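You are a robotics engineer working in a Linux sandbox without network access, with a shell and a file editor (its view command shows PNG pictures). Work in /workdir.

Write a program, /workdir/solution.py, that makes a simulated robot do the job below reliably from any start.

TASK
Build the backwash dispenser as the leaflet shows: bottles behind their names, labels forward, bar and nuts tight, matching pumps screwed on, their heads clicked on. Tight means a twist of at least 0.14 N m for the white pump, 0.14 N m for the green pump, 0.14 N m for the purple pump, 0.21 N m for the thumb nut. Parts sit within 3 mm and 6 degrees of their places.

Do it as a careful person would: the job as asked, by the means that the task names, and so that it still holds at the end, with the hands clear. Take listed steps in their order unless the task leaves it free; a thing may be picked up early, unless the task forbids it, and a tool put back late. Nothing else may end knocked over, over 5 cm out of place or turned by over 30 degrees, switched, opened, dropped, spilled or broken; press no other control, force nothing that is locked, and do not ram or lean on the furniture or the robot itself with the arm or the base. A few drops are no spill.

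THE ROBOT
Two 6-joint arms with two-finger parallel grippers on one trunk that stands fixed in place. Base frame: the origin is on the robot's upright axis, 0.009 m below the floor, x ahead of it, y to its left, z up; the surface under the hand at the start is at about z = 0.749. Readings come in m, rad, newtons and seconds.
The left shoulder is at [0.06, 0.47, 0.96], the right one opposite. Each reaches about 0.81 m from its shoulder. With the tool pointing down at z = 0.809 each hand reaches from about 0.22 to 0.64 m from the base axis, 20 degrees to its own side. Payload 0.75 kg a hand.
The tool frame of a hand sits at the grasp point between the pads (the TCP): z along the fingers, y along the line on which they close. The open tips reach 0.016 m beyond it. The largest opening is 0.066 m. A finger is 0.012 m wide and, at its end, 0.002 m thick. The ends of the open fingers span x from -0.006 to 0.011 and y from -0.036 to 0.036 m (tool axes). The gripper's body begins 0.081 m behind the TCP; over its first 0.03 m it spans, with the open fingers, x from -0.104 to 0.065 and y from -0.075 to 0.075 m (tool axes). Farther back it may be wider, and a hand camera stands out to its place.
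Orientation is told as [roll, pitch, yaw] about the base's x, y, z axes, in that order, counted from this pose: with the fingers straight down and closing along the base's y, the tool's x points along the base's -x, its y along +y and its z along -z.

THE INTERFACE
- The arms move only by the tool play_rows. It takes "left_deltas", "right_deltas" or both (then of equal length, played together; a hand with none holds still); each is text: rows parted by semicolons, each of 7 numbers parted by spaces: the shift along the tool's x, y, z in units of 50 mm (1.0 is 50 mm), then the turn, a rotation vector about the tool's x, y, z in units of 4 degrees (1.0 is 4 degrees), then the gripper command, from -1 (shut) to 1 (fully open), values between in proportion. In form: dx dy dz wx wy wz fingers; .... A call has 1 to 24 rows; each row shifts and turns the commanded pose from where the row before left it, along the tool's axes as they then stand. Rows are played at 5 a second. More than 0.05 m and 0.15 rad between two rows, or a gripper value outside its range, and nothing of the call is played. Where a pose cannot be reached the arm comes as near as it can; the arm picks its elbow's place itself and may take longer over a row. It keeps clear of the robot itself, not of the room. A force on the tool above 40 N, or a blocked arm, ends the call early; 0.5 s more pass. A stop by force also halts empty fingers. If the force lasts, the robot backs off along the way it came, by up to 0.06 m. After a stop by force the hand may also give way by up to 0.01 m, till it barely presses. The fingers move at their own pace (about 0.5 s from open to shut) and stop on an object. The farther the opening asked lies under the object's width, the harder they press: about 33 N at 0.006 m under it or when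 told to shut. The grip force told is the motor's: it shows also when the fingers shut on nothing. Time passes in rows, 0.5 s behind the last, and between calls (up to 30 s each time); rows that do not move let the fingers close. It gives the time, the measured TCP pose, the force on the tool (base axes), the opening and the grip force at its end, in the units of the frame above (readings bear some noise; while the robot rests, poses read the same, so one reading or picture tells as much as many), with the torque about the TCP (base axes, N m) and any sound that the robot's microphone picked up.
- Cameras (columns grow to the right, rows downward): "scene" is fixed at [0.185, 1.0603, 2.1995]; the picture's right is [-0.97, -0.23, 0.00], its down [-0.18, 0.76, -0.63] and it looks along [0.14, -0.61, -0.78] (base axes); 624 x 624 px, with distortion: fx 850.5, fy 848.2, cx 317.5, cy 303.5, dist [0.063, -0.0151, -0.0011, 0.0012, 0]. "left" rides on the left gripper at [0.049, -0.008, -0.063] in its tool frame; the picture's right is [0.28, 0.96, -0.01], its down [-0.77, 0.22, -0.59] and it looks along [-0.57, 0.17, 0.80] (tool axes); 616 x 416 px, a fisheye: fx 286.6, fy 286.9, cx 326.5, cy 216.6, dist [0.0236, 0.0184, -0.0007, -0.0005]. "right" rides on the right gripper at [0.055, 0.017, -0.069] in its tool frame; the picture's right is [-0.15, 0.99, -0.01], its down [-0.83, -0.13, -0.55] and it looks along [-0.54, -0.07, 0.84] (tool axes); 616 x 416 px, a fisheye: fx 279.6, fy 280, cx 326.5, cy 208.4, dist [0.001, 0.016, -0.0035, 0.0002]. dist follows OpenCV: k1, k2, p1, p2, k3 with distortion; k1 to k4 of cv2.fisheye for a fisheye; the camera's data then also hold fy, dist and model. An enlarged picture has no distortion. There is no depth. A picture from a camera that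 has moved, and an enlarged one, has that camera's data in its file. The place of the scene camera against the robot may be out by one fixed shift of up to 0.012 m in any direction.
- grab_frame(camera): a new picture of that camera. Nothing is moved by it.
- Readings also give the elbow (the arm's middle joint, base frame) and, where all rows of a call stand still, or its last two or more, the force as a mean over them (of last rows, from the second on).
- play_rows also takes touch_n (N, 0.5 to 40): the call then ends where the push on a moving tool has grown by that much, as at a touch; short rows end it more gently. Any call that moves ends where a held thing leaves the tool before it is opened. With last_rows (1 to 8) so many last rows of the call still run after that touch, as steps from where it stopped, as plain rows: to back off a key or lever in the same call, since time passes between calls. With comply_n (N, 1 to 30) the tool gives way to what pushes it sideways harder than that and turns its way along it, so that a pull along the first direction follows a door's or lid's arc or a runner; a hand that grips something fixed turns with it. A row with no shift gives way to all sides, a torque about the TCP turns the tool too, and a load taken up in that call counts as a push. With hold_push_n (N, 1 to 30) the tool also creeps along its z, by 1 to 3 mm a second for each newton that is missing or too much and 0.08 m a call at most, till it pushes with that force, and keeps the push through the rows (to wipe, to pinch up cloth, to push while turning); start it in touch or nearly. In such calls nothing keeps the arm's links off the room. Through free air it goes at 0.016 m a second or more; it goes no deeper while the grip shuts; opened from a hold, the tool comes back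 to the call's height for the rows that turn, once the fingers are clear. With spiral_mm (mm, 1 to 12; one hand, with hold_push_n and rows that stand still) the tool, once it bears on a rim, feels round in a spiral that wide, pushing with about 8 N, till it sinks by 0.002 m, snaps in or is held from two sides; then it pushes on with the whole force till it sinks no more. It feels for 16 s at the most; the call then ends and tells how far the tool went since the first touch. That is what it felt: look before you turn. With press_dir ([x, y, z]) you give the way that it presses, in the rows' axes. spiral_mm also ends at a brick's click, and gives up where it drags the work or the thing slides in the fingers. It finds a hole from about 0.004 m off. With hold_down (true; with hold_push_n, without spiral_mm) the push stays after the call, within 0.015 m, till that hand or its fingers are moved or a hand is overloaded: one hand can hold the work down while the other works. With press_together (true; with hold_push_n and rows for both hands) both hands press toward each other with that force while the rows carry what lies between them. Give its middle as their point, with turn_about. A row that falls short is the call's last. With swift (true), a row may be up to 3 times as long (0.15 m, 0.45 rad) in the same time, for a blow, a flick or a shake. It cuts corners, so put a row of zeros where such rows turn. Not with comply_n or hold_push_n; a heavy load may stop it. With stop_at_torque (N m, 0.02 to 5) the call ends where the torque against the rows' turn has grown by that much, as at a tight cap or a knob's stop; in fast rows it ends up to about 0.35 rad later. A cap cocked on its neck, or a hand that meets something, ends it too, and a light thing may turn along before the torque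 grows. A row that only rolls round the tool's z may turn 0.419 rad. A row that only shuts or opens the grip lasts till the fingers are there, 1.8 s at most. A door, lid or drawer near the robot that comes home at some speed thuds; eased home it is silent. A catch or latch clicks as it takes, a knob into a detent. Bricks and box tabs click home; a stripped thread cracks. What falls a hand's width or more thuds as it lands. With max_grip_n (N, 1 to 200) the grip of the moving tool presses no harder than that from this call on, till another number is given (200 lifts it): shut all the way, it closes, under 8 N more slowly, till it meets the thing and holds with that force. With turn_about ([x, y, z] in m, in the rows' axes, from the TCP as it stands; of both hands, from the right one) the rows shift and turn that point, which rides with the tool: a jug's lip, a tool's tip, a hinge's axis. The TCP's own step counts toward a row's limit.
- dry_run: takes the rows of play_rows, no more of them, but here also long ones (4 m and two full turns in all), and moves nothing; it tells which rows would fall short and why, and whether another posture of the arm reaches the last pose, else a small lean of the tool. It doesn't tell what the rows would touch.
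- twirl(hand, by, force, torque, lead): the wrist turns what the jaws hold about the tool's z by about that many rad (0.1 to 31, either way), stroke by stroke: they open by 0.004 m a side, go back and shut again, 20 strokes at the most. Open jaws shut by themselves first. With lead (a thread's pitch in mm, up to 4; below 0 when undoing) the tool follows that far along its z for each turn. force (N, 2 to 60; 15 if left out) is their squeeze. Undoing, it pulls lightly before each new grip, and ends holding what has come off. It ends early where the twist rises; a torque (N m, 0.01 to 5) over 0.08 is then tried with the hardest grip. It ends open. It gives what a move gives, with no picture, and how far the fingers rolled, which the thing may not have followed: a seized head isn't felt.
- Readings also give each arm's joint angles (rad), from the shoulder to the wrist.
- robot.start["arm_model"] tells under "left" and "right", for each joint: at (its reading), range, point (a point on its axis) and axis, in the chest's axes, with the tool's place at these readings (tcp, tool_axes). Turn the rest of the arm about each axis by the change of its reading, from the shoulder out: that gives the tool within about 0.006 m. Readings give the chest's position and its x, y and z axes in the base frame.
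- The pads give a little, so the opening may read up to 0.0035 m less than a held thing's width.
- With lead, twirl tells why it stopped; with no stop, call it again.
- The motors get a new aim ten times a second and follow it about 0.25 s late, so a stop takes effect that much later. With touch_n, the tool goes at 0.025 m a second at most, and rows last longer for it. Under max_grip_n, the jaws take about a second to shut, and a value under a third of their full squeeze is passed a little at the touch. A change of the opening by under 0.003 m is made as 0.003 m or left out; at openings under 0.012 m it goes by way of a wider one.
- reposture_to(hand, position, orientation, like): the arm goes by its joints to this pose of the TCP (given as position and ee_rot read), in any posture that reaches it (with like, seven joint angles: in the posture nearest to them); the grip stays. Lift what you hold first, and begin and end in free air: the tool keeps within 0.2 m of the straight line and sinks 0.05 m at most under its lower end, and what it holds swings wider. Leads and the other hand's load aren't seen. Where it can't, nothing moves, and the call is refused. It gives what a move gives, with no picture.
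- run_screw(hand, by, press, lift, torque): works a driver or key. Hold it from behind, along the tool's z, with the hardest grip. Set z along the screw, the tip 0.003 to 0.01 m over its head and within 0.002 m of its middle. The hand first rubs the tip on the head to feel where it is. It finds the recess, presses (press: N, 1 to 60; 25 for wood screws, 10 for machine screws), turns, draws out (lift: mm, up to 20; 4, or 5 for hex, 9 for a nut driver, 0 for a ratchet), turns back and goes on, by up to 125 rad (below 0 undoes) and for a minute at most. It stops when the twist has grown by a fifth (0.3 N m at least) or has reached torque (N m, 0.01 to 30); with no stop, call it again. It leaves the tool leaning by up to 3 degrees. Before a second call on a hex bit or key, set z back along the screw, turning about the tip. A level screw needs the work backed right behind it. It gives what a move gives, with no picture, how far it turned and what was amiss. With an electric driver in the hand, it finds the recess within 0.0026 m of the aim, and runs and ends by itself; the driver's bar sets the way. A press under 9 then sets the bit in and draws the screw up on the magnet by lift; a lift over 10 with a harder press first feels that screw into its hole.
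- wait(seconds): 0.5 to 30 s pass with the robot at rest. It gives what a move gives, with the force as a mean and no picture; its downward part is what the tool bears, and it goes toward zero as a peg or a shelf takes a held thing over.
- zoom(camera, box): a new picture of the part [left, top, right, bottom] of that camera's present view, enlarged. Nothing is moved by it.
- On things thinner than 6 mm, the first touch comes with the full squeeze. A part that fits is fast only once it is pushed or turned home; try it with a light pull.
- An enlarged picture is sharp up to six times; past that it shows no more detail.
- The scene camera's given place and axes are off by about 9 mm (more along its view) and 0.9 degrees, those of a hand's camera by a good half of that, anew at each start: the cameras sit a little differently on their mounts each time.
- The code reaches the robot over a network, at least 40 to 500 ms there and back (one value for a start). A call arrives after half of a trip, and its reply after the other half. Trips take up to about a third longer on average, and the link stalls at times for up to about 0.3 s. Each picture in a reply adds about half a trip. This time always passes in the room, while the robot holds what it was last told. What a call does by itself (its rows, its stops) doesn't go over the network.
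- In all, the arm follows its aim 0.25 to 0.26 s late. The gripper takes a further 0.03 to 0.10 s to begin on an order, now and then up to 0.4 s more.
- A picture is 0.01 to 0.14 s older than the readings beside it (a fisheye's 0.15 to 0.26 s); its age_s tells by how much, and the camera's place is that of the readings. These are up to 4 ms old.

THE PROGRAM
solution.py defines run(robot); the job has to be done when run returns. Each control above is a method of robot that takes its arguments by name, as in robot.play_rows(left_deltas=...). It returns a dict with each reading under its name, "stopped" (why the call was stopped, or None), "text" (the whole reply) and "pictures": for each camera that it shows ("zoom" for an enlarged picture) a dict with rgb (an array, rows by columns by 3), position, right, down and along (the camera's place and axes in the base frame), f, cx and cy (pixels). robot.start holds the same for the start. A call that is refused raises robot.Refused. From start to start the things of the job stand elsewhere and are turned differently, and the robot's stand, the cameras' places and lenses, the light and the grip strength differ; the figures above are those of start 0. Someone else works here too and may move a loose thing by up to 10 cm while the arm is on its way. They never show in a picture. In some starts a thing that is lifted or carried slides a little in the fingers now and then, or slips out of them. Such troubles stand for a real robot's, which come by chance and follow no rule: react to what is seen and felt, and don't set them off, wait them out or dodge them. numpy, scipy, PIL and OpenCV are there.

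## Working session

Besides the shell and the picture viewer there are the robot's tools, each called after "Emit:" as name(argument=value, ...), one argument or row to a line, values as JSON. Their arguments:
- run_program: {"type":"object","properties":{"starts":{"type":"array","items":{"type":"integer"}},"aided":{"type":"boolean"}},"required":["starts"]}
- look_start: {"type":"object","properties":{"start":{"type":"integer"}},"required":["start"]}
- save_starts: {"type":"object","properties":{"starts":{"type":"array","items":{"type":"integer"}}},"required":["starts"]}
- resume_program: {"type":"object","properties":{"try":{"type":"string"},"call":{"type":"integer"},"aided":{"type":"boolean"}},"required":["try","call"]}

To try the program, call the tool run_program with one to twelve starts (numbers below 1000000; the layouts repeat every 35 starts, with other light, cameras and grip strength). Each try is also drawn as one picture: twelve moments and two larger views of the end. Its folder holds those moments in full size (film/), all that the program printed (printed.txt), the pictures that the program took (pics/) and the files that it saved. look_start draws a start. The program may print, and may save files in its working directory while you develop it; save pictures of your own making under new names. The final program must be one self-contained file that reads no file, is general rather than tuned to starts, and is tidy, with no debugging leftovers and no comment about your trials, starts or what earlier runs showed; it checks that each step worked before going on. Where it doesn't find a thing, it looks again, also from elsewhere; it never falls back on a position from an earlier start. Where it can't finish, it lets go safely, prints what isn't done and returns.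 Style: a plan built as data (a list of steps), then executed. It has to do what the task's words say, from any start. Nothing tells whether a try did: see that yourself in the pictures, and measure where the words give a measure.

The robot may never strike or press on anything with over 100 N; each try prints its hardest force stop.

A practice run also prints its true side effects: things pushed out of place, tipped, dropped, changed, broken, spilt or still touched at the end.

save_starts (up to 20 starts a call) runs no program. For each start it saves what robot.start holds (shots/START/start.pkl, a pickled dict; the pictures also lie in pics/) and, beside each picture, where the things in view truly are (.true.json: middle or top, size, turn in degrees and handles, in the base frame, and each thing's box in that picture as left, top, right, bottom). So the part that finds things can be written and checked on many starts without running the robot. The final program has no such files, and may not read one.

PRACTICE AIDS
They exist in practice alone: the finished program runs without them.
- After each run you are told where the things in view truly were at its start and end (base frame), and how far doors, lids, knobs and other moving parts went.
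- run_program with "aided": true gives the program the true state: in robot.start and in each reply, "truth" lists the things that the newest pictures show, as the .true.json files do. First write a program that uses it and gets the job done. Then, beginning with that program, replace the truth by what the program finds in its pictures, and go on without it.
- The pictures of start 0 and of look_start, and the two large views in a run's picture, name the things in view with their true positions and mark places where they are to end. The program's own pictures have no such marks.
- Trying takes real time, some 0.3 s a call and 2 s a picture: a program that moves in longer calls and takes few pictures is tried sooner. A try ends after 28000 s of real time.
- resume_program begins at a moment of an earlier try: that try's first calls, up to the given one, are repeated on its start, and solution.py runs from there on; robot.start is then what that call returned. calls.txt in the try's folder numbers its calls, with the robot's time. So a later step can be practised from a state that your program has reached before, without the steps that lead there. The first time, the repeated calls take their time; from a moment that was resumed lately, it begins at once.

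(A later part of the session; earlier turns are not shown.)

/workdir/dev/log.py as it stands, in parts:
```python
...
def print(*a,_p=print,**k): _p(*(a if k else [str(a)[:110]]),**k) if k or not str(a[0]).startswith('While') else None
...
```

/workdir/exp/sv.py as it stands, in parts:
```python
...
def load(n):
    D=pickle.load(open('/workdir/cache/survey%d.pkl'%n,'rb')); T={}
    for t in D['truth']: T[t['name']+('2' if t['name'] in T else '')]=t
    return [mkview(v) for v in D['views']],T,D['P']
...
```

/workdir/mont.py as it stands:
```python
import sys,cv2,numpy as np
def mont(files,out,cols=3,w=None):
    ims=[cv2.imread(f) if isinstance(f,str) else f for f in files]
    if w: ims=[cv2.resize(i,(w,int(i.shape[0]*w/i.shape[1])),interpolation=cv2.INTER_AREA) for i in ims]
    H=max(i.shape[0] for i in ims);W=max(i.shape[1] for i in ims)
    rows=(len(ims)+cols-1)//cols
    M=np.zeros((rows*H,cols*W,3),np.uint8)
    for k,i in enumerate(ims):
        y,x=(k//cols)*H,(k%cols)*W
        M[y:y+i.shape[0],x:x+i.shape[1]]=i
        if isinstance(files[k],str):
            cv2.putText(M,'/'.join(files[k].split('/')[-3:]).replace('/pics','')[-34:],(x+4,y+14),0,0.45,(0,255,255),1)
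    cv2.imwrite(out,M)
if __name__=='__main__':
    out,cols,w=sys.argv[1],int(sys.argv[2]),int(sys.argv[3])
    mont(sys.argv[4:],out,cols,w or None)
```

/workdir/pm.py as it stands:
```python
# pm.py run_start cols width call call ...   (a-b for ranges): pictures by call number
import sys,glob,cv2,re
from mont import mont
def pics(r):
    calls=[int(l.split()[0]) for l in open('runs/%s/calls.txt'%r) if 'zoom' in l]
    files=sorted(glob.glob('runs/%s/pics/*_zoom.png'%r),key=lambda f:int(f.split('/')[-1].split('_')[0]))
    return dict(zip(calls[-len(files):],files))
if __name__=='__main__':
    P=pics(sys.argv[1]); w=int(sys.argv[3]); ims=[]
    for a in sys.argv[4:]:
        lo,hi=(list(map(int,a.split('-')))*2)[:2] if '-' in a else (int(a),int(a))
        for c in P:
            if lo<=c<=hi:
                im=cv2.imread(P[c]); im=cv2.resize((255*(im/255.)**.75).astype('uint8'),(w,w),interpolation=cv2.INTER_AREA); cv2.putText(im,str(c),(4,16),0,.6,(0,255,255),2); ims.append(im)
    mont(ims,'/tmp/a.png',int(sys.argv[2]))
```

Emit:
run_program(
  starts=[190,191,192,193,194,195,196,197,198,199,200,201],
  aided=true,
)

```text
start 190: the program ran to its end; ended at 2254 s after 1574 calls; force stops 0; side effects: none; picture: runs/075_start190/film.png
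truly, at the start (base frame, m): dispenser base middle [0.504, 0.116, 0.802], turned -177.0 degrees; white shampoo bottle middle [0.656, 0.399, 0.8], turned -103.0 degrees; green conditioner bottle middle [0.5, 0.3, 0.8], turned -11.0 degrees; purple toner bottle middle [0.544, 0.416, 0.8], turned -69.0 degrees; locking bar middle [0.419, 0.417, 0.753], turned -106.0 degrees; white pump middle [0.678, -0.082, 0.817], turned -4.0 degrees; white pump head middle [0.637, -0.302, 0.749], turned -154.0 degrees; green pump middle [0.662, -0.21, 0.817], turned -123.0 degrees; green pump head middle [0.407, -0.095, 0.749], turned -95.0 degrees; purple pump middle [0.67, -0.146, 0.817], turned 3.0 degrees; purple pump head middle [0.517, -0.034, 0.749], turned 33.0 degrees; thumb nut middle [0.503, -0.29, 0.746], turned -139.0 degrees; thumb nut middle [0.383, -0.225, 0.746], turned -81.0 degrees; pump stand middle [0.67, -0.146, 0.791], turned -97.0 degrees
truly, at the end (base frame, m): dispenser base middle [0.362, -0.021, 0.802], turned -84.0 degrees; white shampoo bottle middle [0.354, 0.056, 0.813], turned -84.0 degrees; green conditioner bottle middle [0.363, -0.02, 0.813], turned -83.0 degrees; purple toner bottle middle [0.372, -0.098, 0.813], turned -84.0 degrees; locking bar middle [0.362, -0.021, 0.849], turned 96.0 degrees; white pump middle [0.354, 0.056, 0.835], turned 93.0 degrees; white pump head middle [0.343, 0.056, 0.899], turned -84.0 degrees; green pump middle [0.363, -0.02, 0.835], turned -103.0 degrees; green pump head middle [0.351, -0.022, 0.899], turned -83.0 degrees; purple pump middle [0.372, -0.098, 0.835], turned 120.0 degrees; purple pump head middle [0.36, -0.099, 0.899], turned -83.0 degrees; thumb nut middle [0.378, -0.164, 0.86], turned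 122.0 degrees; thumb nut middle [0.346, 0.123, 0.86], turned 133.0 degrees

start 191: the program ran to its end; ended at 1969 s after 1393 calls; force stops 0; side effects: none; picture: runs/075_start191/film.png
truly, at the start (base frame, m): dispenser base middle [0.409, -0.109, 0.804], turned 142.0 degrees; white shampoo bottle middle [0.433, 0.118, 0.803], turned -92.0 degrees; green conditioner bottle middle [0.472, 0.239, 0.803], turned -39.0 degrees; purple toner bottle middle [0.407, 0.33, 0.803], turned -131.0 degrees; locking bar middle [0.29, 0.212, 0.76], turned 102.0 degrees; white pump middle [0.605, -0.351, 0.819], turned 24.0 degrees; white pump head middle [0.417, -0.304, 0.755], turned 13.0 degrees; green pump middle [0.616, -0.23, 0.819], turned 125.0 degrees; green pump head middle [0.471, -0.351, 0.755], turned -30.0 degrees; purple pump middle [0.611, -0.29, 0.819], turned 152.0 degrees; purple pump head middle [0.43, -0.452, 0.755], turned -75.0 degrees; thumb nut middle [0.294, -0.313, 0.752], turned -62.0 degrees; thumb nut middle [0.413, -0.517, 0.752], turned -126.0 degrees; bar rest middle [0.288, 0.215, 0.751], turned -98.0 degrees; pump stand middle [0.611, -0.29, 0.794], turned -95.0 degrees; leaflet middle [0.691, 0.054, 0.881], turned -71.0 degrees
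truly, at the end (base frame, m): dispenser base middle [0.359, -0.067, 0.804], turned 140.0 degrees; white shampoo bottle middle [0.416, -0.114, 0.814], turned 140.0 degrees; green conditioner bottle middle [0.359, -0.066, 0.814], turned 140.0 degrees; purple toner bottle middle [0.301, -0.021, 0.814], turned 140.0 degrees; locking bar middle [0.359, -0.068, 0.849], turned 140.0 degrees; white pump middle [0.416, -0.114, 0.835], turned 23.0 degrees; white pump head middle [0.422, -0.105, 0.896], turned 147.0 degrees; green pump middle [0.359, -0.066, 0.835], turned 130.0 degrees; green pump head middle [0.365, -0.058, 0.895], turned 140.0 degrees; purple pump middle [0.301, -0.021, 0.835], turned 172.0 degrees; purple pump head middle [0.308, -0.013, 0.895], turned 140.0 degrees; thumb nut middle [0.463, -0.154, 0.858], turned 55.0 degrees; thumb nut middle [0.255, 0.019, 0.858], turned -64.0 degrees

start 192: the program ran to its end; ended at 2936 s after 1788 calls; force stops 0; side effects: none; picture: runs/075_start192/film.png
truly, at the start (base frame, m): dispenser base middle [0.587, -0.038, 0.81], turned 80.0 degrees; white shampoo bottle middle [0.577, 0.368, 0.809], turned -76.0 degrees; green conditioner bottle middle [0.65, 0.295, 0.809], turned -112.0 degrees; purple toner bottle middle [0.545, 0.201, 0.809], turned 105.0 degrees; locking bar middle [0.464, 0.236, 0.762], turned -112.0 degrees; white pump middle [0.606, -0.421, 0.826], turned -96.0 degrees; white pump head middle [0.353, -0.162, 0.758], turned -33.0 degrees; green pump middle [0.652, -0.375, 0.826], turned -80.0 degrees; green pump head middle [0.445, -0.405, 0.758], turned -133.0 degrees; purple pump middle [0.698, -0.328, 0.826], turned -167.0 degrees; purple pump head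 middle [0.367, -0.327, 0.758], turned -83.0 degrees; thumb nut middle [0.412, -0.193, 0.754], turned -105.0 degrees; thumb nut middle [0.407, -0.268, 0.754], turned -76.0 degrees; bar rest middle [0.463, 0.232, 0.753], turned -95.0 degrees; pump stand middle [0.652, -0.375, 0.799], turned -135.0 degrees
truly, at the end (base frame, m): dispenser base middle [0.375, -0.021, 0.81], turned 88.0 degrees; white shampoo bottle middle [0.373, -0.099, 0.822], turned 89.0 degrees; green conditioner bottle middle [0.375, -0.02, 0.822], turned 88.0 degrees; purple toner bottle middle [0.378, 0.058, 0.822], turned 88.0 degrees; locking bar middle [0.374, -0.022, 0.858], turned -92.0 degrees; white pump middle [0.373, -0.099, 0.844], turned 21.0 degrees; white pump head middle [0.384, -0.1, 0.909], turned 88.0 degrees; green pump middle [0.375, -0.02, 0.844], turned 36.0 degrees; green pump head middle [0.386, -0.02, 0.908], turned 89.0 degrees; purple pump middle [0.378, 0.058, 0.844], turned -79.0 degrees; purple pump head middle [0.389, 0.058, 0.909], turned 90.0 degrees; thumb nut middle [0.371, -0.166, 0.869], turned -18.0 degrees; thumb nut middle [0.379, 0.125, 0.869], turned -109.0 degrees

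start 193: the program ran to its end; ended at 2736 s after 1409 calls; force stops 0; side effects: none; picture: runs/075_start193/film.png
truly, at the start (base frame, m): dispenser base middle [0.481, -0.073, 0.793], turned 164.0 degrees; white shampoo bottle middle [0.622, 0.25, 0.792], turned -111.0 degrees; green conditioner bottle middle [0.535, 0.328, 0.792], turned -12.0 degrees; purple toner bottle middle [0.492, 0.142, 0.792], turned -70.0 degrees; locking bar middle [0.347, 0.284, 0.751], turned -68.0 degrees; white pump middle [0.569, -0.323, 0.807], turned 78.0 degrees; white pump head middle [0.438, -0.489, 0.747], turned 24.0 degrees; green pump middle [0.597, -0.435, 0.807], turned -126.0 degrees; green pump head middle [0.436, -0.239, 0.747], turned 120.0 degrees; purple pump middle [0.583, -0.379, 0.807], turned 102.0 degrees; purple pump head middle [0.46, -0.418, 0.747], turned -117.0 degrees; thumb nut middle [0.305, -0.234, 0.744], turned 77.0 degrees; thumb nut middle [0.343, -0.278, 0.744], turned -37.0 degrees; bar rest middle [0.352, 0.281, 0.743], turned -56.0 degrees; pump stand middle [0.583, -0.379, 0.784], turned -76.0 degrees; leaflet middle [0.782, -0.008, 0.867], turned -76.0 degrees
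truly, at the end (base frame, m): dispenser base middle [0.321, -0.017, 0.793], turned 108.0 degrees; white shampoo bottle middle [0.342, -0.082, 0.803], turned 108.0 degrees; green conditioner bottle middle [0.321, -0.017, 0.803], turned 108.0 degrees; purple toner bottle middle [0.3, 0.049, 0.803], turned 106.0 degrees; locking bar middle [0.321, -0.018, 0.835], turned -72.0 degrees; white pump middle [0.342, -0.082, 0.823], turned 133.0 degrees; white pump head middle [0.352, -0.079, 0.879], turned 107.0 degrees; green pump middle [0.321, -0.017, 0.823], turned -50.0 degrees; green pump head middle [0.33, -0.014, 0.879], turned 108.0 degrees; purple pump middle [0.3, 0.049, 0.823], turned -177.0 degrees; purple pump head middle [0.114, 0.174, 0.056], turned 180.0 degrees; thumb nut middle [0.359, -0.138, 0.845], turned -149.0 degrees; thumb nut middle [0.282, 0.105, 0.845], turned -123.0 degrees
('Stopped: the purple head is nowhere to be seen. Not done: click the purple head on',)

start 194: the program ran to its end; ended at 2043 s after 1506 calls; force stops 0; side effects: none; picture: runs/075_start194/film.png
truly, at the start (base frame, m): dispenser base middle [0.465, 0.002, 0.806], turned -178.0 degrees; white shampoo bottle middle [0.528, 0.271, 0.805], turned -124.0 degrees; green conditioner bottle middle [0.48, 0.112, 0.805], turned -148.0 degrees; purple toner bottle middle [0.593, 0.333, 0.805], turned -107.0 degrees; locking bar middle [0.361, 0.313, 0.759], turned 114.0 degrees; white pump middle [0.584, -0.292, 0.822], turned 131.0 degrees; white pump head middle [0.519, -0.164, 0.755], turned -32.0 degrees; green pump middle [0.589, -0.356, 0.822], turned 163.0 degrees; green pump head middle [0.388, -0.212, 0.755], turned -91.0 degrees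; purple pump middle [0.594, -0.42, 0.822], turned 49.0 degrees; purple pump head middle [0.342, -0.362, 0.755], turned -120.0 degrees; thumb nut middle [0.311, -0.111, 0.751], turned -101.0 degrees; thumb nut middle [0.462, -0.315, 0.751], turned -83.0 degrees; bar rest middle [0.362, 0.315, 0.75], turned -61.0 degrees; pump stand middle [0.589, -0.356, 0.795], turned -86.0 degrees
truly, at the end (base frame, m): dispenser base middle [0.308, -0.029, 0.806], turned -83.0 degrees; white shampoo bottle middle [0.299, 0.048, 0.817], turned -83.0 degrees; green conditioner bottle middle [0.308, -0.029, 0.817], turned -83.0 degrees; purple toner bottle middle [0.318, -0.104, 0.817], turned -83.0 degrees; locking bar middle [0.308, -0.029, 0.853], turned 97.0 degrees; white pump middle [0.299, 0.048, 0.839], turned -56.0 degrees; white pump head middle [0.288, 0.046, 0.902], turned -83.0 degrees; green pump middle [0.308, -0.029, 0.839], turned -20.0 degrees; green pump head middle [0.297, -0.03, 0.902], turned -82.0 degrees; purple pump middle [0.318, -0.104, 0.839], turned -124.0 degrees; purple pump head middle [0.307, -0.106, 0.902], turned -83.0 degrees; thumb nut middle [0.325, -0.17, 0.863], turned -3.0 degrees; thumb nut middle [0.291, 0.113, 0.863], turned 148.0 degrees

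start 195: the program ran to its end; ended at 2139 s after 1351 calls; force stops 0; side effects: none; picture: runs/075_start195/film.png
truly, at the start (base frame, m): dispenser base middle [0.438, -0.057, 0.789], turned -4.0 degrees; white shampoo bottle middle [0.578, 0.185, 0.788], turned -70.0 degrees; green conditioner bottle middle [0.703, 0.295, 0.788], turned -124.0 degrees; purple toner bottle middle [0.587, 0.325, 0.788], turned -64.0 degrees; locking bar middle [0.431, 0.297, 0.747], turned -116.0 degrees; white pump middle [0.563, -0.216, 0.804], turned -127.0 degrees; white pump head middle [0.448, -0.271, 0.742], turned 157.0 degrees; green pump middle [0.558, -0.274, 0.804], turned -80.0 degrees; green pump head middle [0.344, -0.353, 0.742], turned 93.0 degrees; purple pump middle [0.553, -0.332, 0.804], turned 174.0 degrees; purple pump head middle [0.379, -0.254, 0.742], turned -68.0 degrees; thumb nut middle [0.342, -0.17, 0.739], turned -103.0 degrees; thumb nut middle [0.499, -0.406, 0.739], turned -115.0 degrees; pump stand middle [0.558, -0.274, 0.78], turned -95.0 degrees; bar rest middle [0.435, 0.297, 0.738], turned -134.0 degrees
truly, at the end (base frame, m): dispenser base middle [0.327, -0.033, 0.789], turned 81.0 degrees; white shampoo bottle middle [0.316, -0.102, 0.799], turned 81.0 degrees; green conditioner bottle middle [0.326, -0.034, 0.799], turned 81.0 degrees; purple toner bottle middle [0.338, 0.036, 0.799], turned 80.0 degrees; locking bar middle [0.326, -0.034, 0.832], turned 81.0 degrees; white pump middle [0.316, -0.102, 0.819], turned 29.0 degrees; white pump head middle [0.326, -0.104, 0.877], turned 81.0 degrees; green pump middle [0.326, -0.034, 0.819], turned 96.0 degrees; green pump head middle [0.336, -0.035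, 0.877], turned 81.0 degrees; purple pump middle [0.338, 0.036, 0.819], turned -6.0 degrees; purple pump head middle [0.348, 0.035, 0.877], turned 81.0 degrees; thumb nut middle [0.306, -0.161, 0.842], turned 77.0 degrees; thumb nut middle [0.347, 0.095, 0.842], turned -11.0 degrees

start 196: the program ran to its end; ended at 2350 s after 1768 calls; force stops 0; side effects: none; picture: runs/075_start196/film.png
truly, at the start (base frame, m): dispenser base middle [0.436, -0.011, 0.797], turned -162.0 degrees; white shampoo bottle middle [0.635, 0.226, 0.796], turned -113.0 degrees; green conditioner bottle middle [0.573, 0.139, 0.796], turned 119.0 degrees; purple toner bottle middle [0.625, 0.325, 0.796], turned -97.0 degrees; locking bar middle [0.383, 0.273, 0.752], turned 87.0 degrees; white pump middle [0.454, -0.34, 0.812], turned -90.0 degrees; white pump head middle [0.33, -0.319, 0.747], turned 105.0 degrees; green pump middle [0.446, -0.402, 0.812], turned 110.0 degrees; green pump head middle [0.271, -0.231, 0.747], turned -26.0 degrees; purple pump middle [0.463, -0.279, 0.812], turned -23.0 degrees; purple pump head middle [0.361, -0.272, 0.747], turned 75.0 degrees; thumb nut middle [0.415, -0.153, 0.744], turned -65.0 degrees; thumb nut middle [0.263, -0.429, 0.744], turned -133.0 degrees; pump stand middle [0.454, -0.34, 0.787], turned -98.0 degrees; bar rest middle [0.385, 0.277, 0.743], turned -87.0 degrees
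truly, at the end (base frame, m): dispenser base middle [0.29, -0.044, 0.797], turned -93.0 degrees; white shampoo bottle middle [0.295, 0.03, 0.808], turned -93.0 degrees; green conditioner bottle middle [0.291, -0.043, 0.808], turned -93.0 degrees; purple toner bottle middle [0.286, -0.118, 0.808], turned -94.0 degrees; locking bar middle [0.29, -0.045, 0.843], turned 87.0 degrees; white pump middle [0.295, 0.03, 0.829], turned -57.0 degrees; white pump head middle [0.284, 0.031, 0.89], turned -93.0 degrees; green pump middle [0.291, -0.043, 0.829], turned 159.0 degrees; green pump head middle [0.28, -0.043, 0.89], turned -94.0 degrees; purple pump middle [0.286, -0.118, 0.829], turned 35.0 degrees; purple pump head middle [0.275, -0.118, 0.89], turned -94.0 degrees; thumb nut middle [0.282, -0.182, 0.853], turned -105.0 degrees; thumb nut middle [0.298, 0.093, 0.853], turned 127.0 degrees

start 197: the program ran to its end; ended at 2107 s after 1448 calls; force stops 0; side effects: none; picture: runs/075_start197/film.png
truly, at the start (base frame, m): dispenser base middle [0.486, -0.151, 0.801], turned -93.0 degrees; white shampoo bottle middle [0.568, 0.198, 0.799], turned -111.0 degrees; green conditioner bottle middle [0.555, 0.112, 0.799], turned -84.0 degrees; purple toner bottle middle [0.503, 0.285, 0.799], turned 179.0 degrees; locking bar middle [0.356, 0.096, 0.751], turned 82.0 degrees; white pump middle [0.505, -0.498, 0.816], turned 163.0 degrees; white pump head middle [0.403, -0.505, 0.748], turned 85.0 degrees; green pump middle [0.549, -0.449, 0.816], turned -167.0 degrees; green pump head middle [0.309, -0.405, 0.748], turned -61.0 degrees; purple pump middle [0.592, -0.4, 0.816], turned -145.0 degrees; purple pump head middle [0.345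, -0.539, 0.748], turned -138.0 degrees; thumb nut middle [0.261, -0.242, 0.744], turned -95.0 degrees; thumb nut middle [0.243, -0.396, 0.744], turned -99.0 degrees; bar rest middle [0.355, 0.095, 0.742], turned -106.0 degrees; pump stand middle [0.549, -0.449, 0.789], turned -132.0 degrees; leaflet middle [0.71, -0.094, 0.873], turned -97.0 degrees
truly, at the end (base frame, m): dispenser base middle [0.38, -0.069, 0.801], turned -34.0 degrees; white shampoo bottle middle [0.314, -0.024, 0.812], turned -34.0 degrees; green conditioner bottle middle [0.38, -0.068, 0.812], turned -34.0 degrees; purple toner bottle middle [0.447, -0.113, 0.812], turned -34.0 degrees; locking bar middle [0.38, -0.068, 0.849], turned -34.0 degrees; white pump middle [0.314, -0.024, 0.834], turned -21.0 degrees; white pump head middle [0.308, -0.033, 0.899], turned -34.0 degrees; green pump middle [0.38, -0.068, 0.834], turned -13.0 degrees; green pump head middle [0.374, -0.077, 0.899], turned -34.0 degrees; purple pump middle [0.447, -0.113, 0.834], turned -10.0 degrees; purple pump head middle [0.44, -0.122, 0.899], turned -36.0 degrees; thumb nut middle [0.259, 0.013, 0.859], turned -119.0 degrees; thumb nut middle [0.501, -0.15, 0.859], turned -121.0 degrees

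start 198: the program ran to its end; ended at 2432 s after 1435 calls; force stops 0; side effects: none; picture: runs/075_start198/film.png
truly, at the start (base frame, m): dispenser base middle [0.438, -0.034, 0.792], turned 9.0 degrees; white shampoo bottle middle [0.494, 0.347, 0.791], turned -94.0 degrees; green conditioner bottle middle [0.427, 0.078, 0.791], turned -178.0 degrees; purple toner bottle middle [0.586, 0.307, 0.791], turned -137.0 degrees; locking bar middle [0.353, 0.289, 0.75], turned -104.0 degrees; white pump middle [0.452, -0.284, 0.806], turned -18.0 degrees; white pump head middle [0.375, -0.164, 0.745], turned -79.0 degrees; green pump middle [0.459, -0.4, 0.806], turned -160.0 degrees; green pump head middle [0.353, -0.253, 0.745], turned -92.0 degrees; purple pump middle [0.455, -0.342, 0.806], turned 96.0 degrees; purple pump head middle [0.269, -0.326, 0.745], turned -79.0 degrees; thumb nut middle [0.322, -0.191, 0.742], turned -89.0 degrees; thumb nut middle [0.226, -0.225, 0.742], turned -57.0 degrees; pump stand middle [0.455, -0.342, 0.782], turned -86.0 degrees; bar rest middle [0.357, 0.291, 0.741], turned -93.0 degrees; leaflet middle [0.741, -0.127, 0.861], turned -107.0 degrees
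truly, at the end (base frame, m): dispenser base middle [0.346, -0.004, 0.792], turned -63.0 degrees; white shampoo bottle middle [0.313, 0.058, 0.802], turned -63.0 degrees; green conditioner bottle middle [0.346, -0.004, 0.802], turned -63.0 degrees; purple toner bottle middle [0.378, -0.066, 0.802], turned -63.0 degrees; locking bar middle [0.347, -0.004, 0.835], turned -63.0 degrees; white pump middle [0.313, 0.058, 0.822], turned -75.0 degrees; white pump head middle [0.305, 0.053, 0.88], turned -62.0 degrees; green pump middle [0.346, -0.004, 0.822], turned -128.0 degrees; green pump head middle [0.337, -0.008, 0.88], turned -63.0 degrees; purple pump middle [0.378, -0.066, 0.822], turned 87.0 degrees; purple pump head middle [0.369, -0.071, 0.879], turned -63.0 degrees; thumb nut middle [0.286, 0.111, 0.844], turned 91.0 degrees; thumb nut middle [0.405, -0.119, 0.844], turned -12.0 degrees

start 199: the program ran to its end; ended at 1896 s after 1335 calls; force stops 0; side effects: none; picture: runs/075_start199/film.png
truly, at the start (base frame, m): dispenser base middle [0.545, -0.038, 0.798], turned -108.0 degrees; white shampoo bottle middle [0.4, 0.201, 0.796], turned -99.0 degrees; green conditioner bottle middle [0.41, 0.304, 0.796], turned -90.0 degrees; purple toner bottle middle [0.537, 0.42, 0.796], turned -22.0 degrees; locking bar middle [0.314, 0.313, 0.751], turned -86.0 degrees; white pump middle [0.579, -0.326, 0.813], turned -29.0 degrees; white pump head middle [0.48, -0.296, 0.746], turned -68.0 degrees; green pump middle [0.553, -0.267, 0.813], turned 111.0 degrees; green pump head middle [0.278, -0.309, 0.746], turned -105.0 degrees; purple pump middle [0.605, -0.385, 0.813], turned -112.0 degrees; purple pump head middle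 [0.468, -0.385, 0.746], turned -55.0 degrees; thumb nut middle [0.323, -0.194, 0.742], turned -91.0 degrees; thumb nut middle [0.416, -0.159, 0.742], turned -75.0 degrees; bar rest middle [0.314, 0.313, 0.741], turned -91.0 degrees
truly, at the end (base frame, m): dispenser base middle [0.375, -0.031, 0.798], turned -42.0 degrees; white shampoo bottle middle [0.317, 0.02, 0.809], turned -42.0 degrees; green conditioner bottle middle [0.376, -0.031, 0.809], turned -42.0 degrees; purple toner bottle middle [0.434, -0.083, 0.809], turned -42.0 degrees; locking bar middle [0.374, -0.032, 0.845], turned 138.0 degrees; white pump middle [0.317, 0.02, 0.831], turned -49.0 degrees; white pump head middle [0.31, 0.012, 0.895], turned -42.0 degrees; green pump middle [0.376, -0.031, 0.831], turned 79.0 degrees; green pump head middle [0.368, -0.039, 0.894], turned -44.0 degrees; purple pump middle [0.434, -0.083, 0.831], turned -134.0 degrees; purple pump head middle [0.427, -0.091, 0.894], turned -42.0 degrees; thumb nut middle [0.268, 0.064, 0.855], turned 107.0 degrees; thumb nut middle [0.483, -0.127, 0.855], turned -82.0 degrees

start 200: the program ran to its end; ended at 2719 s after 1655 calls; force stops 0; side effects: none; picture: runs/075_start200/film.png
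truly, at the start (base frame, m): dispenser base middle [0.503, -0.137, 0.795], turned -31.0 degrees; white shampoo bottle middle [0.604, 0.065, 0.794], turned -137.0 degrees; green conditioner bottle middle [0.675, 0.186, 0.794], turned 114.0 degrees; purple toner bottle middle [0.646, 0.324, 0.794], turned -100.0 degrees; locking bar middle [0.483, 0.145, 0.745], turned 77.0 degrees; white pump middle [0.579, -0.376, 0.812], turned 121.0 degrees; white pump head middle [0.419, -0.289, 0.742], turned -106.0 degrees; green pump middle [0.588, -0.442, 0.812], turned -103.0 degrees; green pump head middle [0.397, -0.422, 0.742], turned -110.0 degrees; purple pump middle [0.57, -0.31, 0.812], turned 54.0 degrees; purple pump head middle [0.386, -0.49, 0.742], turned 111.0 degrees; thumb nut middle [0.473, -0.267, 0.738], turned -74.0 degrees; thumb nut middle [0.33, -0.241, 0.738], turned -83.0 degrees; bar rest middle [0.478, 0.144, 0.736], turned -113.0 degrees
truly, at the end (base frame, m): dispenser base middle [0.367, -0.1, 0.795], turned -95.0 degrees; white shampoo bottle middle [0.375, -0.019, 0.807], turned -95.0 degrees; green conditioner bottle middle [0.368, -0.099, 0.807], turned -95.0 degrees; purple toner bottle middle [0.361, -0.18, 0.807], turned -95.0 degrees; locking bar middle [0.368, -0.101, 0.845], turned -95.0 degrees; white pump middle [0.375, -0.019, 0.83], turned -134.0 degrees; white pump head middle [0.364, -0.018, 0.896], turned -95.0 degrees; green pump middle [0.368, -0.099, 0.83], turned 8.0 degrees; green pump head middle [0.357, -0.099, 0.896], turned -95.0 degrees; purple pump middle [0.361, -0.18, 0.83], turned 149.0 degrees; purple pump head middle [0.349, -0.179, 0.896], turned -95.0 degrees; thumb nut middle [0.354, -0.248, 0.855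], turned 111.0 degrees; thumb nut middle [0.381, 0.048, 0.855], turned 8.0 degrees

start 201: the program ran to its end; ended at 2185 s after 1563 calls; force stops 0; side effects: none; picture: runs/075_start201/film.png
truly, at the start (base frame, m): dispenser base middle [0.456, -0.101, 0.792], turned -91.0 degrees; white shampoo bottle middle [0.379, 0.195, 0.79], turned -25.0 degrees; green conditioner bottle middle [0.413, 0.34, 0.79], turned -83.0 degrees; purple toner bottle middle [0.502, 0.096, 0.79], turned 99.0 degrees; locking bar middle [0.286, 0.188, 0.749], turned 84.0 degrees; white pump middle [0.475, -0.381, 0.806], turned -178.0 degrees; white pump head middle [0.308, -0.349, 0.744], turned -61.0 degrees; green pump middle [0.505, -0.496, 0.806], turned -7.0 degrees; green pump head middle [0.277, -0.463, 0.744], turned -128.0 degrees; purple pump middle [0.49, -0.439, 0.806], turned -130.0 degrees; purple pump head middle [0.375, -0.395, 0.744], turned 127.0 degrees; thumb nut middle [0.262, -0.229, 0.74], turned -63.0 degrees; thumb nut middle [0.359, -0.271, 0.74], turned 109.0 degrees; bar rest middle [0.289, 0.189, 0.74], turned -89.0 degrees; pump stand middle [0.49, -0.439, 0.782], turned -75.0 degrees; leaflet middle [0.724, -0.139, 0.864], turned -90.0 degrees
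truly, at the end (base frame, m): dispenser base middle [0.343, -0.023, 0.792], turned -99.0 degrees; white shampoo bottle middle [0.355, 0.047, 0.802], turned -99.0 degrees; green conditioner bottle middle [0.344, -0.023, 0.802], turned -99.0 degrees; purple toner bottle middle [0.333, -0.093, 0.802], turned -99.0 degrees; locking bar middle [0.343, -0.024, 0.835], turned 81.0 degrees; white pump middle [0.355, 0.047, 0.822], turned 93.0 degrees; white pump head middle [0.345, 0.049, 0.88], turned -98.0 degrees; green pump middle [0.344, -0.023, 0.822], turned 179.0 degrees; green pump head middle [0.334, -0.021, 0.88], turned -98.0 degrees; purple pump middle [0.333, -0.093, 0.822], turned 37.0 degrees; purple pump head middle [0.323, -0.092, 0.88], turned -99.0 degrees; thumb nut middle [0.364, 0.107, 0.845], turned 99.0 degrees; thumb nut middle [0.323, -0.153, 0.845], turned 24.0 degrees
```

```bash
cd /workdir && python3 sumlog.py 075 | cut -c1-170 | head -50; python3 exp/bar.py 075; grep -n "STEP 1[345]" runs/075_start191/log.txt runs/075_start193/log.txt | cut -c1-100
```

```text
== 190 1574/2254  15 click the purple head on cpu105 J12 ok
    908 !! heard: thud | (right hand): the held thing left the tool
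    909 EXC the white pump slipped out of the fingers
== 191 1393/1968  15 click the purple head on cpu71 J12 BAD 4 ['bottle [75.7  2.1 -0.1] y0 t0']
    1259 EXC the purple head won't go in
== 192 1788/2935  15 click the purple head on cpu175 J12 ok
    653 !! heard: thud | (left hand): the held thing left the tool
    654 EXC the bar slipped out of the fingers
    1379 MOVED white pump head [76. 53. 0.] yaw 7.0 tilt 0 since 1370
    1379 EXC the white head is not where it was
== 193 1409/2701  15 click the purple head on cpu63 J12 BAD 1 ['head [ 265.3  148.9 -889.6] y72 t0']
    1291 !! heard: thud, thud
    1295 EXC the purple head doesn't sit right
    1408 EXC in recover Failed the purple head is nowhere to be seen
== 194 1506/2043  15 click the purple head on cpu68 J12 ok
== 195 1351/2139  15 click the purple head on cpu69 J12 ok
== 196 1768/2350  15 click the purple head on cpu81 J12 ok
    498 MOVED bar rest [-1. 1. 30.] yaw -2.0 tilt 0 since 482
    502 MOVED bar rest [-167. -206. 130.] yaw 0.0 tilt 0 since 498
    510 MOVED bar rest [ 74. -111. -15.] yaw 0.0 tilt 0 since 503
    515 MOVED bar rest [ 0. -2. -15.] yaw -1.0 tilt 1 since 511
    519 MOVED bar rest [-1. 1. 19.] yaw 0.0 tilt 1 since 516
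    530 MOVED bar rest [ 0. 0. -20.] yaw 1.0 tilt 2 since 520
    535 MOVED bar rest [-1. 1. 14.] yaw -1.0 tilt 1 since 531
    540 MOVED bar rest [ 1. -3. -14.] yaw 1.0 tilt 1 since 536
    545 MOVED bar rest [ 0. 0. 19.] yaw 0.0 tilt 1 since 541
== 197 1448/2107  15 click the purple head on cpu95 J12 ok
== 198 1435/2432  15 click the purple head on cpu91 J12 ok
    569 MOVED nut [ 407. -186. 742.] 0
    569 EXC the nut is not where it was
== 199 1335/1896  15 click the purple head on cpu70 J12 ok
== 200 1655/2718  15 click the purple head on cpu97 J12 ok
== 201 1563/2185  15 click the purple head on cpu100 J12 ok
    535 EXC the nut doesn't sit right
    916 !! (left hand): the held thing left the tool
    926 EXC the fingers missed the nut
    929 MOVED dispenser base [-1. 8. 0.] yaw 2.0 tilt 0 since 805
    929 MOVED white shampoo bottle [-2. 9. 0.] yaw 1.0 tilt 0 since 805
    929 MOVED green conditioner bottle [-1. 8. 0.] yaw 1.0 tilt 0 since 805
    929 MOVED purple toner bottle [1. 8. 0.] yaw 1.0 tilt 0 since 805
    929 MOVED locking bar [-1. 8. 0.] yaw 2.0 tilt 0 since 805
075_190 |l 0.2 0.36->0.58 off0 h-0.5 OK OK
075_191 |l 0.1 0.34->0.61 off67 h4.3 OK OK
075_192 |l 0.3 0.44->0.59 off3 EXC |l 0.3 0.45->0.59 off3 h0.4 OK OK
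075_193 |l 0.0 0.34->0.55 off5 h4.4 OK OK
075_194 |l 0.1 0.34->0.56 off1 h4.7 OK OK
075_195 |l 0.0 0.41->0.57 off66 h3.9 OK OK
075_196 |l 0.1 0.38->0.57 off3 h38.2 h38.3 h37.9 h38.4 h38.1 h38.7 h38.6 h38.4 EXC |l 0.0 0.38->0.57 off66 h3.1 OK OK
075_197 |l 0.4 0.35->0.63 off1 h0.4 OK OK
075_198 |l 0.1 0.35->0.56 off1 h4.7 OK OK
075_199 |l 0.1 0.29->0.59 off68 h9.2 OK OK
075_200 |l 0.5 0.43->0.65 off2 h0.7 OK OK
075_201 |l 0.0 0.36->0.58 off66 h6.4 OK OK
runs/075_start191/log.txt:279:959/1437 STEP 13 click the white head on cpu58
runs/075_start191/log.txt:311:1039/1531 STEP 14 click the green head on cpu62
runs/075_start191/log.txt:342:1121/1629 STEP 15 click the purple head on cpu65
runs/075_start191/log.txt:386:1307/1856 STEP 15 click the purple head on cpu71
runs/075_start193/log.txt:324:1071/2004 STEP 13 click the white head on cpu57
runs/075_start193/log.txt:355:1157/2144 STEP 14 click the green head on cpu60
runs/075_start193/log.txt:386:1247/2283 STEP 15 click the purple head on cpu63
```

```bash
cd /workdir && W=150 N=22 ./lg 075 191 1000 1039; echo; W=230 N=14 ./lg 075 191 1150 1200; echo; W=230 N=20 ./lg 075 193 1262 1296
```

```text
1004 lower m4.9 0.5/19.4 0.4/15.3 1.1/10.1 0.4/8.1 0.4/7.4 0.1/7.5 0.2/6.1 0.1/4.8 0.2/4.0 0.9/3.9 1.2/3.2 0.6/2.1 0.7/1.5 F [6.5 8.2 11.]
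1008 fit#120 white pump 0.71 [0.3 0.1 0.7 0. 0. 0.] [410.5 -114.9 862.] y140.1 t0.0 T[415 -114 835] y21 t0
1009 fit#121 white head 0.77 [0.2 -0.4 0.4 -22.3 -6.5 -6.8] [410.9 -114.8 891.8] y139.0 t1.2 T[423 -106 900] y139 t3
1009 fit#122 white head 0.78 [0. -0. -0. -6.2 -0.9 -1.9] [410.9 -114.9 891.8] y138.9 t1.6 T[423 -106 900] y139 t3
1009 seated white head True [0.4 0.1 5. -24.6 -12.6 -21.3]
1012 fit#123 white pump 0.74 [-0.6 -0.1 -0.3 0. 0. 0.] [409.9 -115. 861.7] y140.1 t0.0 T[415 -114 835] y21 t0
1013 fit#124 white head 0.78 [0.6 0.2 0.2 -4. 3.7 0.9] [410.9 -114.7 891.7] y139.0 t1.7 T[423 -106 900] y139 t3
1013 fit#125 white head 0.79 [0. 0. -0. -0.2 1. 0.3] [411. -114.7 891.7] y139.0 t1.7 T[423 -106 900] y139 t3
1013 seated white head True [1. 0.3 5.3 -28.8 -7.9 -20.]
1020 lower m0.0 4.2/20.4 3.6/12.5 1.5/8.3 0.8/6.2 0.1/3.9 0.1/2.4 0.7/0.4 F [5.5 5.3 3.]
1027 !! heard: snap
1034 roll 1.59 M-0.02 [410.1 -113.6 948.6]
1035 fit#126 white pump 0.71 [0.5 0.6 -0.1 0. 0. 0.] [410.5 -114.4 861.6] y140.1 t0.0 T[416 -114 835] y22 t0
1035 fit#127 white head 0.75 [0. -0. -1.5 36.8 -14.9 -9.] [410.8 -114.4 886.4] y138.4 t1.4 T[423 -106 895] y139 t0
1035 fit#128 white head 0.75 [0. 0.1 -0. 5.1 -3.1 1.4] [410.9 -114.3 886.4] y138.5 t1.6 T[423 -106 895] y139 t0
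1035 home white head True [0.4 0.1 0. 13.2 -25.4 -28.]
1038 fit#129 white pump 0.74 [-0.2 -0.4 -0.3 0. 0. 0.] [410.2 -114.8 861.3] y140.1 t0.0 T[416 -114 835] y22 t0
1039 fit#130 white head 0.78 [0.4 0.4 0.1 1.1 -1.2 -0.4] [411. -114.3 886.2] y138.5 t1.7 T[423 -106 895] y139 t0
1039 fit#131 white head 0.77 [0. 0. -0. 0.6 -0.4 0.1] [411. -114.3 886.2] y138.5 t1.8 T[423 -106 895] y139 t0
1039 seated white head True [0.8 0.6 0.1 14.9 -26.9 -28.3]
1039 STEP 14 click the green head on cpu62
1039 pick green head right lean 0.1 cost 0.2 r 0.43->0.50 to [353.7 -68.7 884.7] y140.1 t0.0

1150 fit#156 purple head 0.77 ALT8(0.76) [-0.1 -0.4 0.1 -85.9 26.2 -0.7] [334.5 -33.8 933.3] y140.5 t5.9 T[346 -24 941] y141 t4
1154 fit#157 purple pump 0.53 [-0.5 2. -4.4 0. 0. -0.] [297.3 -19. 857.2] y140.1 t0.0 T[302 -21 835] y171 t0
1154 fit#158 purple pump 0.63 [-0.5 -0.4 0.2 0. 0. 0.] [296.9 -19.4 857.4] y140.1 t0.0 T[302 -21 835] y171 t0
1155 fit#159 purple head 0.79 ALT8(0.76) [-0.3 -0.7 -0.8 -102.7 32. -1.6] [296.2 -22.2 920.6] y140.3 t6.2 T[307 -13 929] y141 t4
1166 lower m4.9 1.6/22.0 1.2/18.6 0.2/12.7 0.7/9.9 0.7/7.5 0.1/7.5 0.3/7.4 0.9/6.8 0.5/5.4 0.5/5.0 1.0/4.8 F [5.2 8.1 11.1]
1168 fit#160 purple pump 0.46 [1.6 0.9 0. 0. 0. 0.] [298.4 -18.6 857.4] y140.1 t0.0 T[302 -20 835] y172 t0
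1169 fit#161 purple head 0.75 [0.3 0.1 0.9 3.8 -2.8 -3.2] [297.7 -18.1 915.3] y139.9 t0.2 T[309 -10 924] y140 t3
1176 lower m4.9 1.1/25.3 1.4/17.6 0.6/13.0 0.3/11.5 1.1/9.5 1.0/8.6 1.0/8.5 F [5.2 10.8 10.7]
1178 fit#162 purple pump 0.55 [0.4 0.8 0.1 0. 0. 0.] [298.9 -17.8 857.4] y140.1 t0.0 T[302 -20 835] y172 t0
1179 fit#163 purple head 0.78 ALT8(0.74) [-0.1 -0.4 0. -90.6 29.2 2.6] [297.7 -19.8 918.4] y140.0 t5.8 T[309 -11 927] y140 t4
1192 lower m4.9 0.2/23.8 1.3/18.3 1.1/14.2 0.7/10.5 1.1/10.6 0.4/8.8 0.5/8.6 0.7/8.6 0.2/8.7 0.5/8.8 0.8/8.6 0.3/8.6 0.2/8.7 F [4.1 7.5 6.8]
1194 fit#164 purple pump 0.49 [0.1 1.2 0. 0. 0. 0.] [299. -16.6 857.5] y140.1 t0.0 T[302 -20 835] y172 t0
1195 fit#165 purple head 0.76 ALT8(0.74) [-0.4 -0.9 0.3 -101.6 32.2 -10.2] [297.5 -18.3 912.4] y139.2 t5.3 T[309 -10 921] y140 t1

1263 lower m12.0 0.7/19.4 1.9/18.1 0.4/15.8 1.1/13.8 0.7/10.4 0.4/9.9 0.8/8.5 1.0/6.5 0.9/3.4 0.8/-1.0 F [-10.6 1.7 2.5]
1264 grasp w20.4 g33 [467.3 -422.8 756.5] T[461 -418 747] y-117 t0
1267 fit#161 purple head 0.83 [0.6 -0.2 0.6 -36.5 -41.2 -13.] [467.6 -422.9 767.3] y-118.1 t2.8 T[461 -418 778] y-117 t0
1271 fit#162 purple pump 0.67 [0.9 -0.4 2.9 0. 0. 0.] [298.7 48.2 843.6] y107.5 t0.0 T[300 49 823] y-177 t0
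1272 fit#163 purple head 0.48 ALT11(0.22) NO [-5.2 -1. -0.2 -80.9 417.9 3.4] [270.1 91.4 917.3] y106.8 t24.0 T[285 97 936] y115 t3
1272 fit#164 purple head 0.63 ALT11(0.25) [6.6 1.9 -5.4 -16.6 490. -100.9] [281.9 94.3 912.1] y99.9 t27.8 T[285 97 936] y115 t3
1276 fit#165 purple pump 0.54 [-0.1 -0.1 0.4 0. 0. -0.] [298.5 48.1 844.] y107.5 t0.0 T[300 49 823] y-177 t0
1276 fit#166 purple pump 0.71 [-0. -0.2 0.3 0. 0. 0.] [298.5 47.8 844.3] y107.5 t0.0 T[300 49 823] y-177 t0
1277 fit#167 purple head 0.66 ALT7(0.61) [1.7 0.9 -0.6 12.3 -0.2 -4.8] [298.9 49.6 904.6] y107.5 t0.9 T[289 51 927] y119 t32
1290 lower m4.7 0.8/23.3 1.1/18.2 1.1/13.8 0.6/10.2 0.5/8.9 0.6/7.5 0.4/7.5 1.9/4.0 0.9/2.4 1.1/2.2 1.3/2.0 1.3/2.0 0.7/-0.1 F [-0.8 4.6 2.]
1291 !! heard: thud, thud
1294 fit#168 purple pump 0.83 [0.1 0.1 0.1 0. 0. 0.] [298.6 47.9 844.4] y107.5 t0.0 T[300 49 823] y-177 t0
1295 fit#169 purple head 0.25 NO [0.2 0.8 -1. -8.3 -9.5 -31.4] [298.3 48.1 870.1] y106.2 t1.0 T[114 174 56] y180 t0
1295 fit#170 purple head 0.25 NO [0.2 0.8 -1. -8.3 -9.5 -31.4] [298.3 48.1 870.1] y106.2 t1.0 T[114 174 56] y180 t0
1295 seated purple head False [-0.5 -0.6 3.5 -9.3 5.5 7.7]
1295 EXC Setback the purple head doesn't sit right
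```

```bash
cd /workdir && W=200 N=10 ./lg 075 196 470 503; grep -m2 -n "bar rest" runs/075_start196/log.txt | cut -c1-150; grep "MOVED bar rest" runs/0[4-7]*/log.txt | awk -F'[:/]' '{print $2}' | sort | uniq -c | tr '\n' ' '; echo; W=200 N=30 ./lg 075 201 800 930 | cut -c1-200; sed -n '/^def head_shape/,/^$/p;/^def nut_shape/,/^$/p' src/d_model.py
```

```text
473 front purple bottle 1.00
473 STEP 7 lay the locking bar on cpu43
473 pick bar left lean 0.1 cost 2.9 r 0.38->0.57 to [293.1 -47.2 841.5] y86.9 t0.0
482 fit#50 bar 0.88 [0.5 -0.3 -2. 0. 0. 4.1] [385.6 271.4 749.6] y87.4 t0.0 T[383 273 752] y87 t0
494 lower m12.0 0.4/21.5 1.2/19.0 1.4/17.7 0.4/15.6 0.3/13.9 0.9/11.7 0.2/10.2 0.3/8.9 0.6/6.4 0.3/4.4 1.3/1.7 0.2/-1.6 F [1.9 -1.2 3.3]
495 grasp w41.1 g33 [384.5 268.6 760.4] T[382 273 752] y87 t0
498 MOVED bar rest [-1. 1. 30.] yaw -2.0 tilt 0 since 482
498 fit#51 bar 0.92 [0.1 0.1 1.3 -0.2 3.5 -2.2] [386.6 272.4 781.3] y87.3 t0.1 T[384 274 782] y87 t0
502 MOVED bar rest [-167. -206. 130.] yaw 0.0 tilt 0 since 498
502 fit#52 base 0.53 [0.2 1.8 0.4 0. 0. -4.8] [293.3 -45.4 739.] y-93.4 t0.0 T[290 -44 797] y-93 t0
150:498/699    MOVED bar rest [-1.  1. 30.] yaw -2.0 tilt 0 since 482
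152:502/706    MOVED bar rest [-167. -206.  130.] yaw 0.0 tilt 0 since 498
      2 047_start80       1 048_start90       1 049_start10       1 050_start8      21 075_start196 
805 fit#104 nut 0.83 [-0.3 -0.4 -3.4 -3.7 -7. -0.1] [369.2 96.7 841.8] y161.3 t0.5 T[369 98 850] y106 t0
805 seated nut True [-0.4 -2.4 6.8 5.4 -6.4 0.]
818 lower m12.0 0.6/21.6 0.9/19.5 1.6/16.7 0.8/16.1 0.5/15.0 0.5/13.4 0.8/12.2 0.6/11.3 0.4/9.6 0.6/8.6 0.4/5.4 0.8/2.8 0.3/-2.2 F [-7.4 8.3 0.]
819 grasp w24.5 g33 [369.4 96.8 854.5] T[369 98 850] y106 t0
820 roll 4.74 M0.02 [369.8 96.9 854.2]
825 grasp w24.3 g33 [369.6 96.5 854.1] T[369 98 850] y-166 t0
826 roll 4.73 M0.05 [368.7 97.4 853.9]
833 grasp w24.1 g33 [369.1 95.1 855.8] T[368 98 849] y-79 t0
834 roll 4.75 M0.06 [370.3 97.8 855.]
840 grasp w23.9 g33 [369.1 96.2 853.9] T[368 98 848] y5 t0
841 roll 4.74 M0.05 [369.8 97.7 853.8]
845 grasp w23.9 g33 [369.2 96.2 854.6] T[369 98 847] y93 t0
846 roll 4.74 M0.00 [370.4 97.3 854.4]
853 grasp w23.9 g33 [369.7 96.1 855.2] T[369 98 847] y-179 t0
854 roll 4.74 M-0.03 [371.6 97.1 855.2]
859 grasp w24.1 g33 [369.8 97.6 853.6] T[370 98 846] y-90 t0
860 roll 4.74 M0.00 [369. 97.3 854.]
864 grasp w23.9 g33 [368.9 97.3 853.4] T[369 99 845] y1 t0
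865 !! stopped in row 23 (left hand): the torque grew by the amount asked
865 roll 4.30 M-0.21 [369.8 98.3 853.2]
877 twist 0.21 0.12 0.12 0.12 0.13 0.14 0.18 0.21 0.16 0.16 0.17 0.16
884 grasp w24.1 g33 [369.7 95.6 855.1] T[369 99 845] y100 t0
885 !! stopped in row 2 (left hand): the torque grew by the amount asked
885 roll 0.03 M-0.15 [370.2 93.6 855.]
897 twist 0.12 0.19 0.07 0.15 0.11 0.16 0.19 0.23 0.21 0.21 0.3 0.3
903 grasp w23.9 g34 [369. 95.9 854.3] T[368 100 845] y99 t0
904 !! stopped in row 2 (left hand): the torque grew by the amount asked
904 roll 0.04 M-0.19 [369.3 93.3 854.6]
916 !! stopped in row 1 (left hand): the held thing left the tool
916 twist 0.03 0.1 0.03 0.05 0.17 0.17 0.2 0.23 0.27 0.18 0.23 0.0
def nut_shape():
    shape = Shape().rod(0, 7, 0, 3.8).rod(0, 13.5, 3.8, 12.9, 3).circle(0, 13.4, 3.8, 24).circle(0, 13.4, 12.9, 24)
    return shape.circle(0, 12.96, 13.7, 32).circle(0, 3.3, 13.7, 20).circle(0, 7, 0, 24).circle(0, 3.3, 0, 16)

def head_shape():
    shape = Shape().rod(0, 12.6, 16, 20).circle(0, 12.58, 20, 30).rod(0, 10.8, 0, 16, 6).circle(0, 10.8, 0, 20)
    for side in (-1, 1):
        shape.line([0, -14, 16.7], [0, -28, 16.7], 10, 2.9 * side)
    return shape.box([-2.3, -34, 14], [2.3, -10, 18.6]).circle(0, 4, 0, 12)
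```

```bash
cd /workdir && python3 - <<'E'
import cv2,pickle,numpy as np
from mont import mont
from pm import pics
ims=[]
def add(f,w=330):
    im=cv2.imread(f); ims.append(cv2.resize((255*(im/255.)**.75).astype('uint8'),(w,w),interpolation=cv2.INTER_AREA))
for k in (161,163,164,167): add('runs/075_start193/f%03d.jpg'%k)
P=pics('075_start196')
for c in P:
    if c in (498,503,511): add(P[c])
import glob
im=cv2.imread(sorted(glob.glob('runs/075_start196/film/*'))[-1]); print(sorted(glob.glob('runs/075_start196/film/*'))[-3:],im.shape)
add(sorted(glob.glob('runs/075_start196/film/*'))[-3])
mont(ims,'/tmp/a.png',4)
T=pickle.load(open('runs/075_start191/trail.pkl','rb')); last=None
for k,t in T:
    for x in t:
        if x['name']=='white pump head' and k>1030 and x['yaw']!=last: print(k,x['yaw']); last=x['yaw']
T=pickle.load(open('runs/075_start196/trail.pkl','rb'))
print([x for x in T[0][1] if 'bar' in x['name']])
E
W=200 N=20 ./lg 075 191 1039 1125 'pick|lower|grasp|roll|!!|STEP|seated'
```

```text
['runs/075_start196/film/09_1557s.png', 'runs/075_start196/film/10_2016s.png', 'runs/075_start196/film/11_2350s.png'] (400, 640, 3)
1033 139.0
1264 147.0
[{'name': 'locking bar', 'centre': [0.383, 0.273, 0.752], 'size': [0.303, 0.042, 0.006], 'yaw': 87.0, 'tilt': 0, 'foot_top_z': [0.749, 0.755]}, {'name': 'bar rest', 'centre': [0.385, 0.277, 0.743], 'size': [0.09, 0.053, 0.012], 'yaw': -87.0, 'tilt': 0, 'foot_top_z': [0.737, 0.749]}]
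1039 seated white head True [0.8 0.6 0.1 14.9 -26.9 -28.3]
1039 STEP 14 click the green head on cpu62
1039 pick green head right lean 0.1 cost 0.2 r 0.43->0.50 to [353.7 -68.7 884.7] y140.1 t0.0
1058 lower m12.0 1.9/21.9 1.1/18.2 0.8/15.9 0.3/15.1 0.3/13.8 1.0/12.7 0.6/11.5 1.2/9.9 0.8/9.3 0.1/7.5 0.4/3.6 0.8/-0.6 F [-8.5 -3.6 2.8]
1059 grasp w21.7 g32 [469.7 -344.9 766.4] T[471 -350 755] y-30 t0
1085 lower m4.9 0.3/23.3 0.7/19.4 0.4/12.7 0.4/9.7 0.4/8.4 0.7/7.2 0.4/6.4 0.4/5.0 0.4/3.7 0.3/2.0 0.6/1.4 0.8/1.3 F [5.3 8.2 11.1]
1090 seated green head True [-0.2 0.4 4.7 -14.6 0. -8.2]
1094 seated green head True [1. 0.7 5.2 -27.8 -3.1 -7.6]
1102 lower m0.0 4.9/17.0 0.8/11.6 0.4/8.7 0.6/6.9 0.5/2.4 0.2/2.2 0.7/1.3 0.3/0.2 F [2. 3.2 4.7]
1107 !! heard: snap
1121 seated green head True [1. 0.6 -0.9 18. -27.6 -11.8]
1121 STEP 15 click the purple head on cpu65
1121 pick purple head right lean 0.1 cost 0.3 r 0.37->0.51 to [297.6 -21. 885.9] y140.1 t0.0
```

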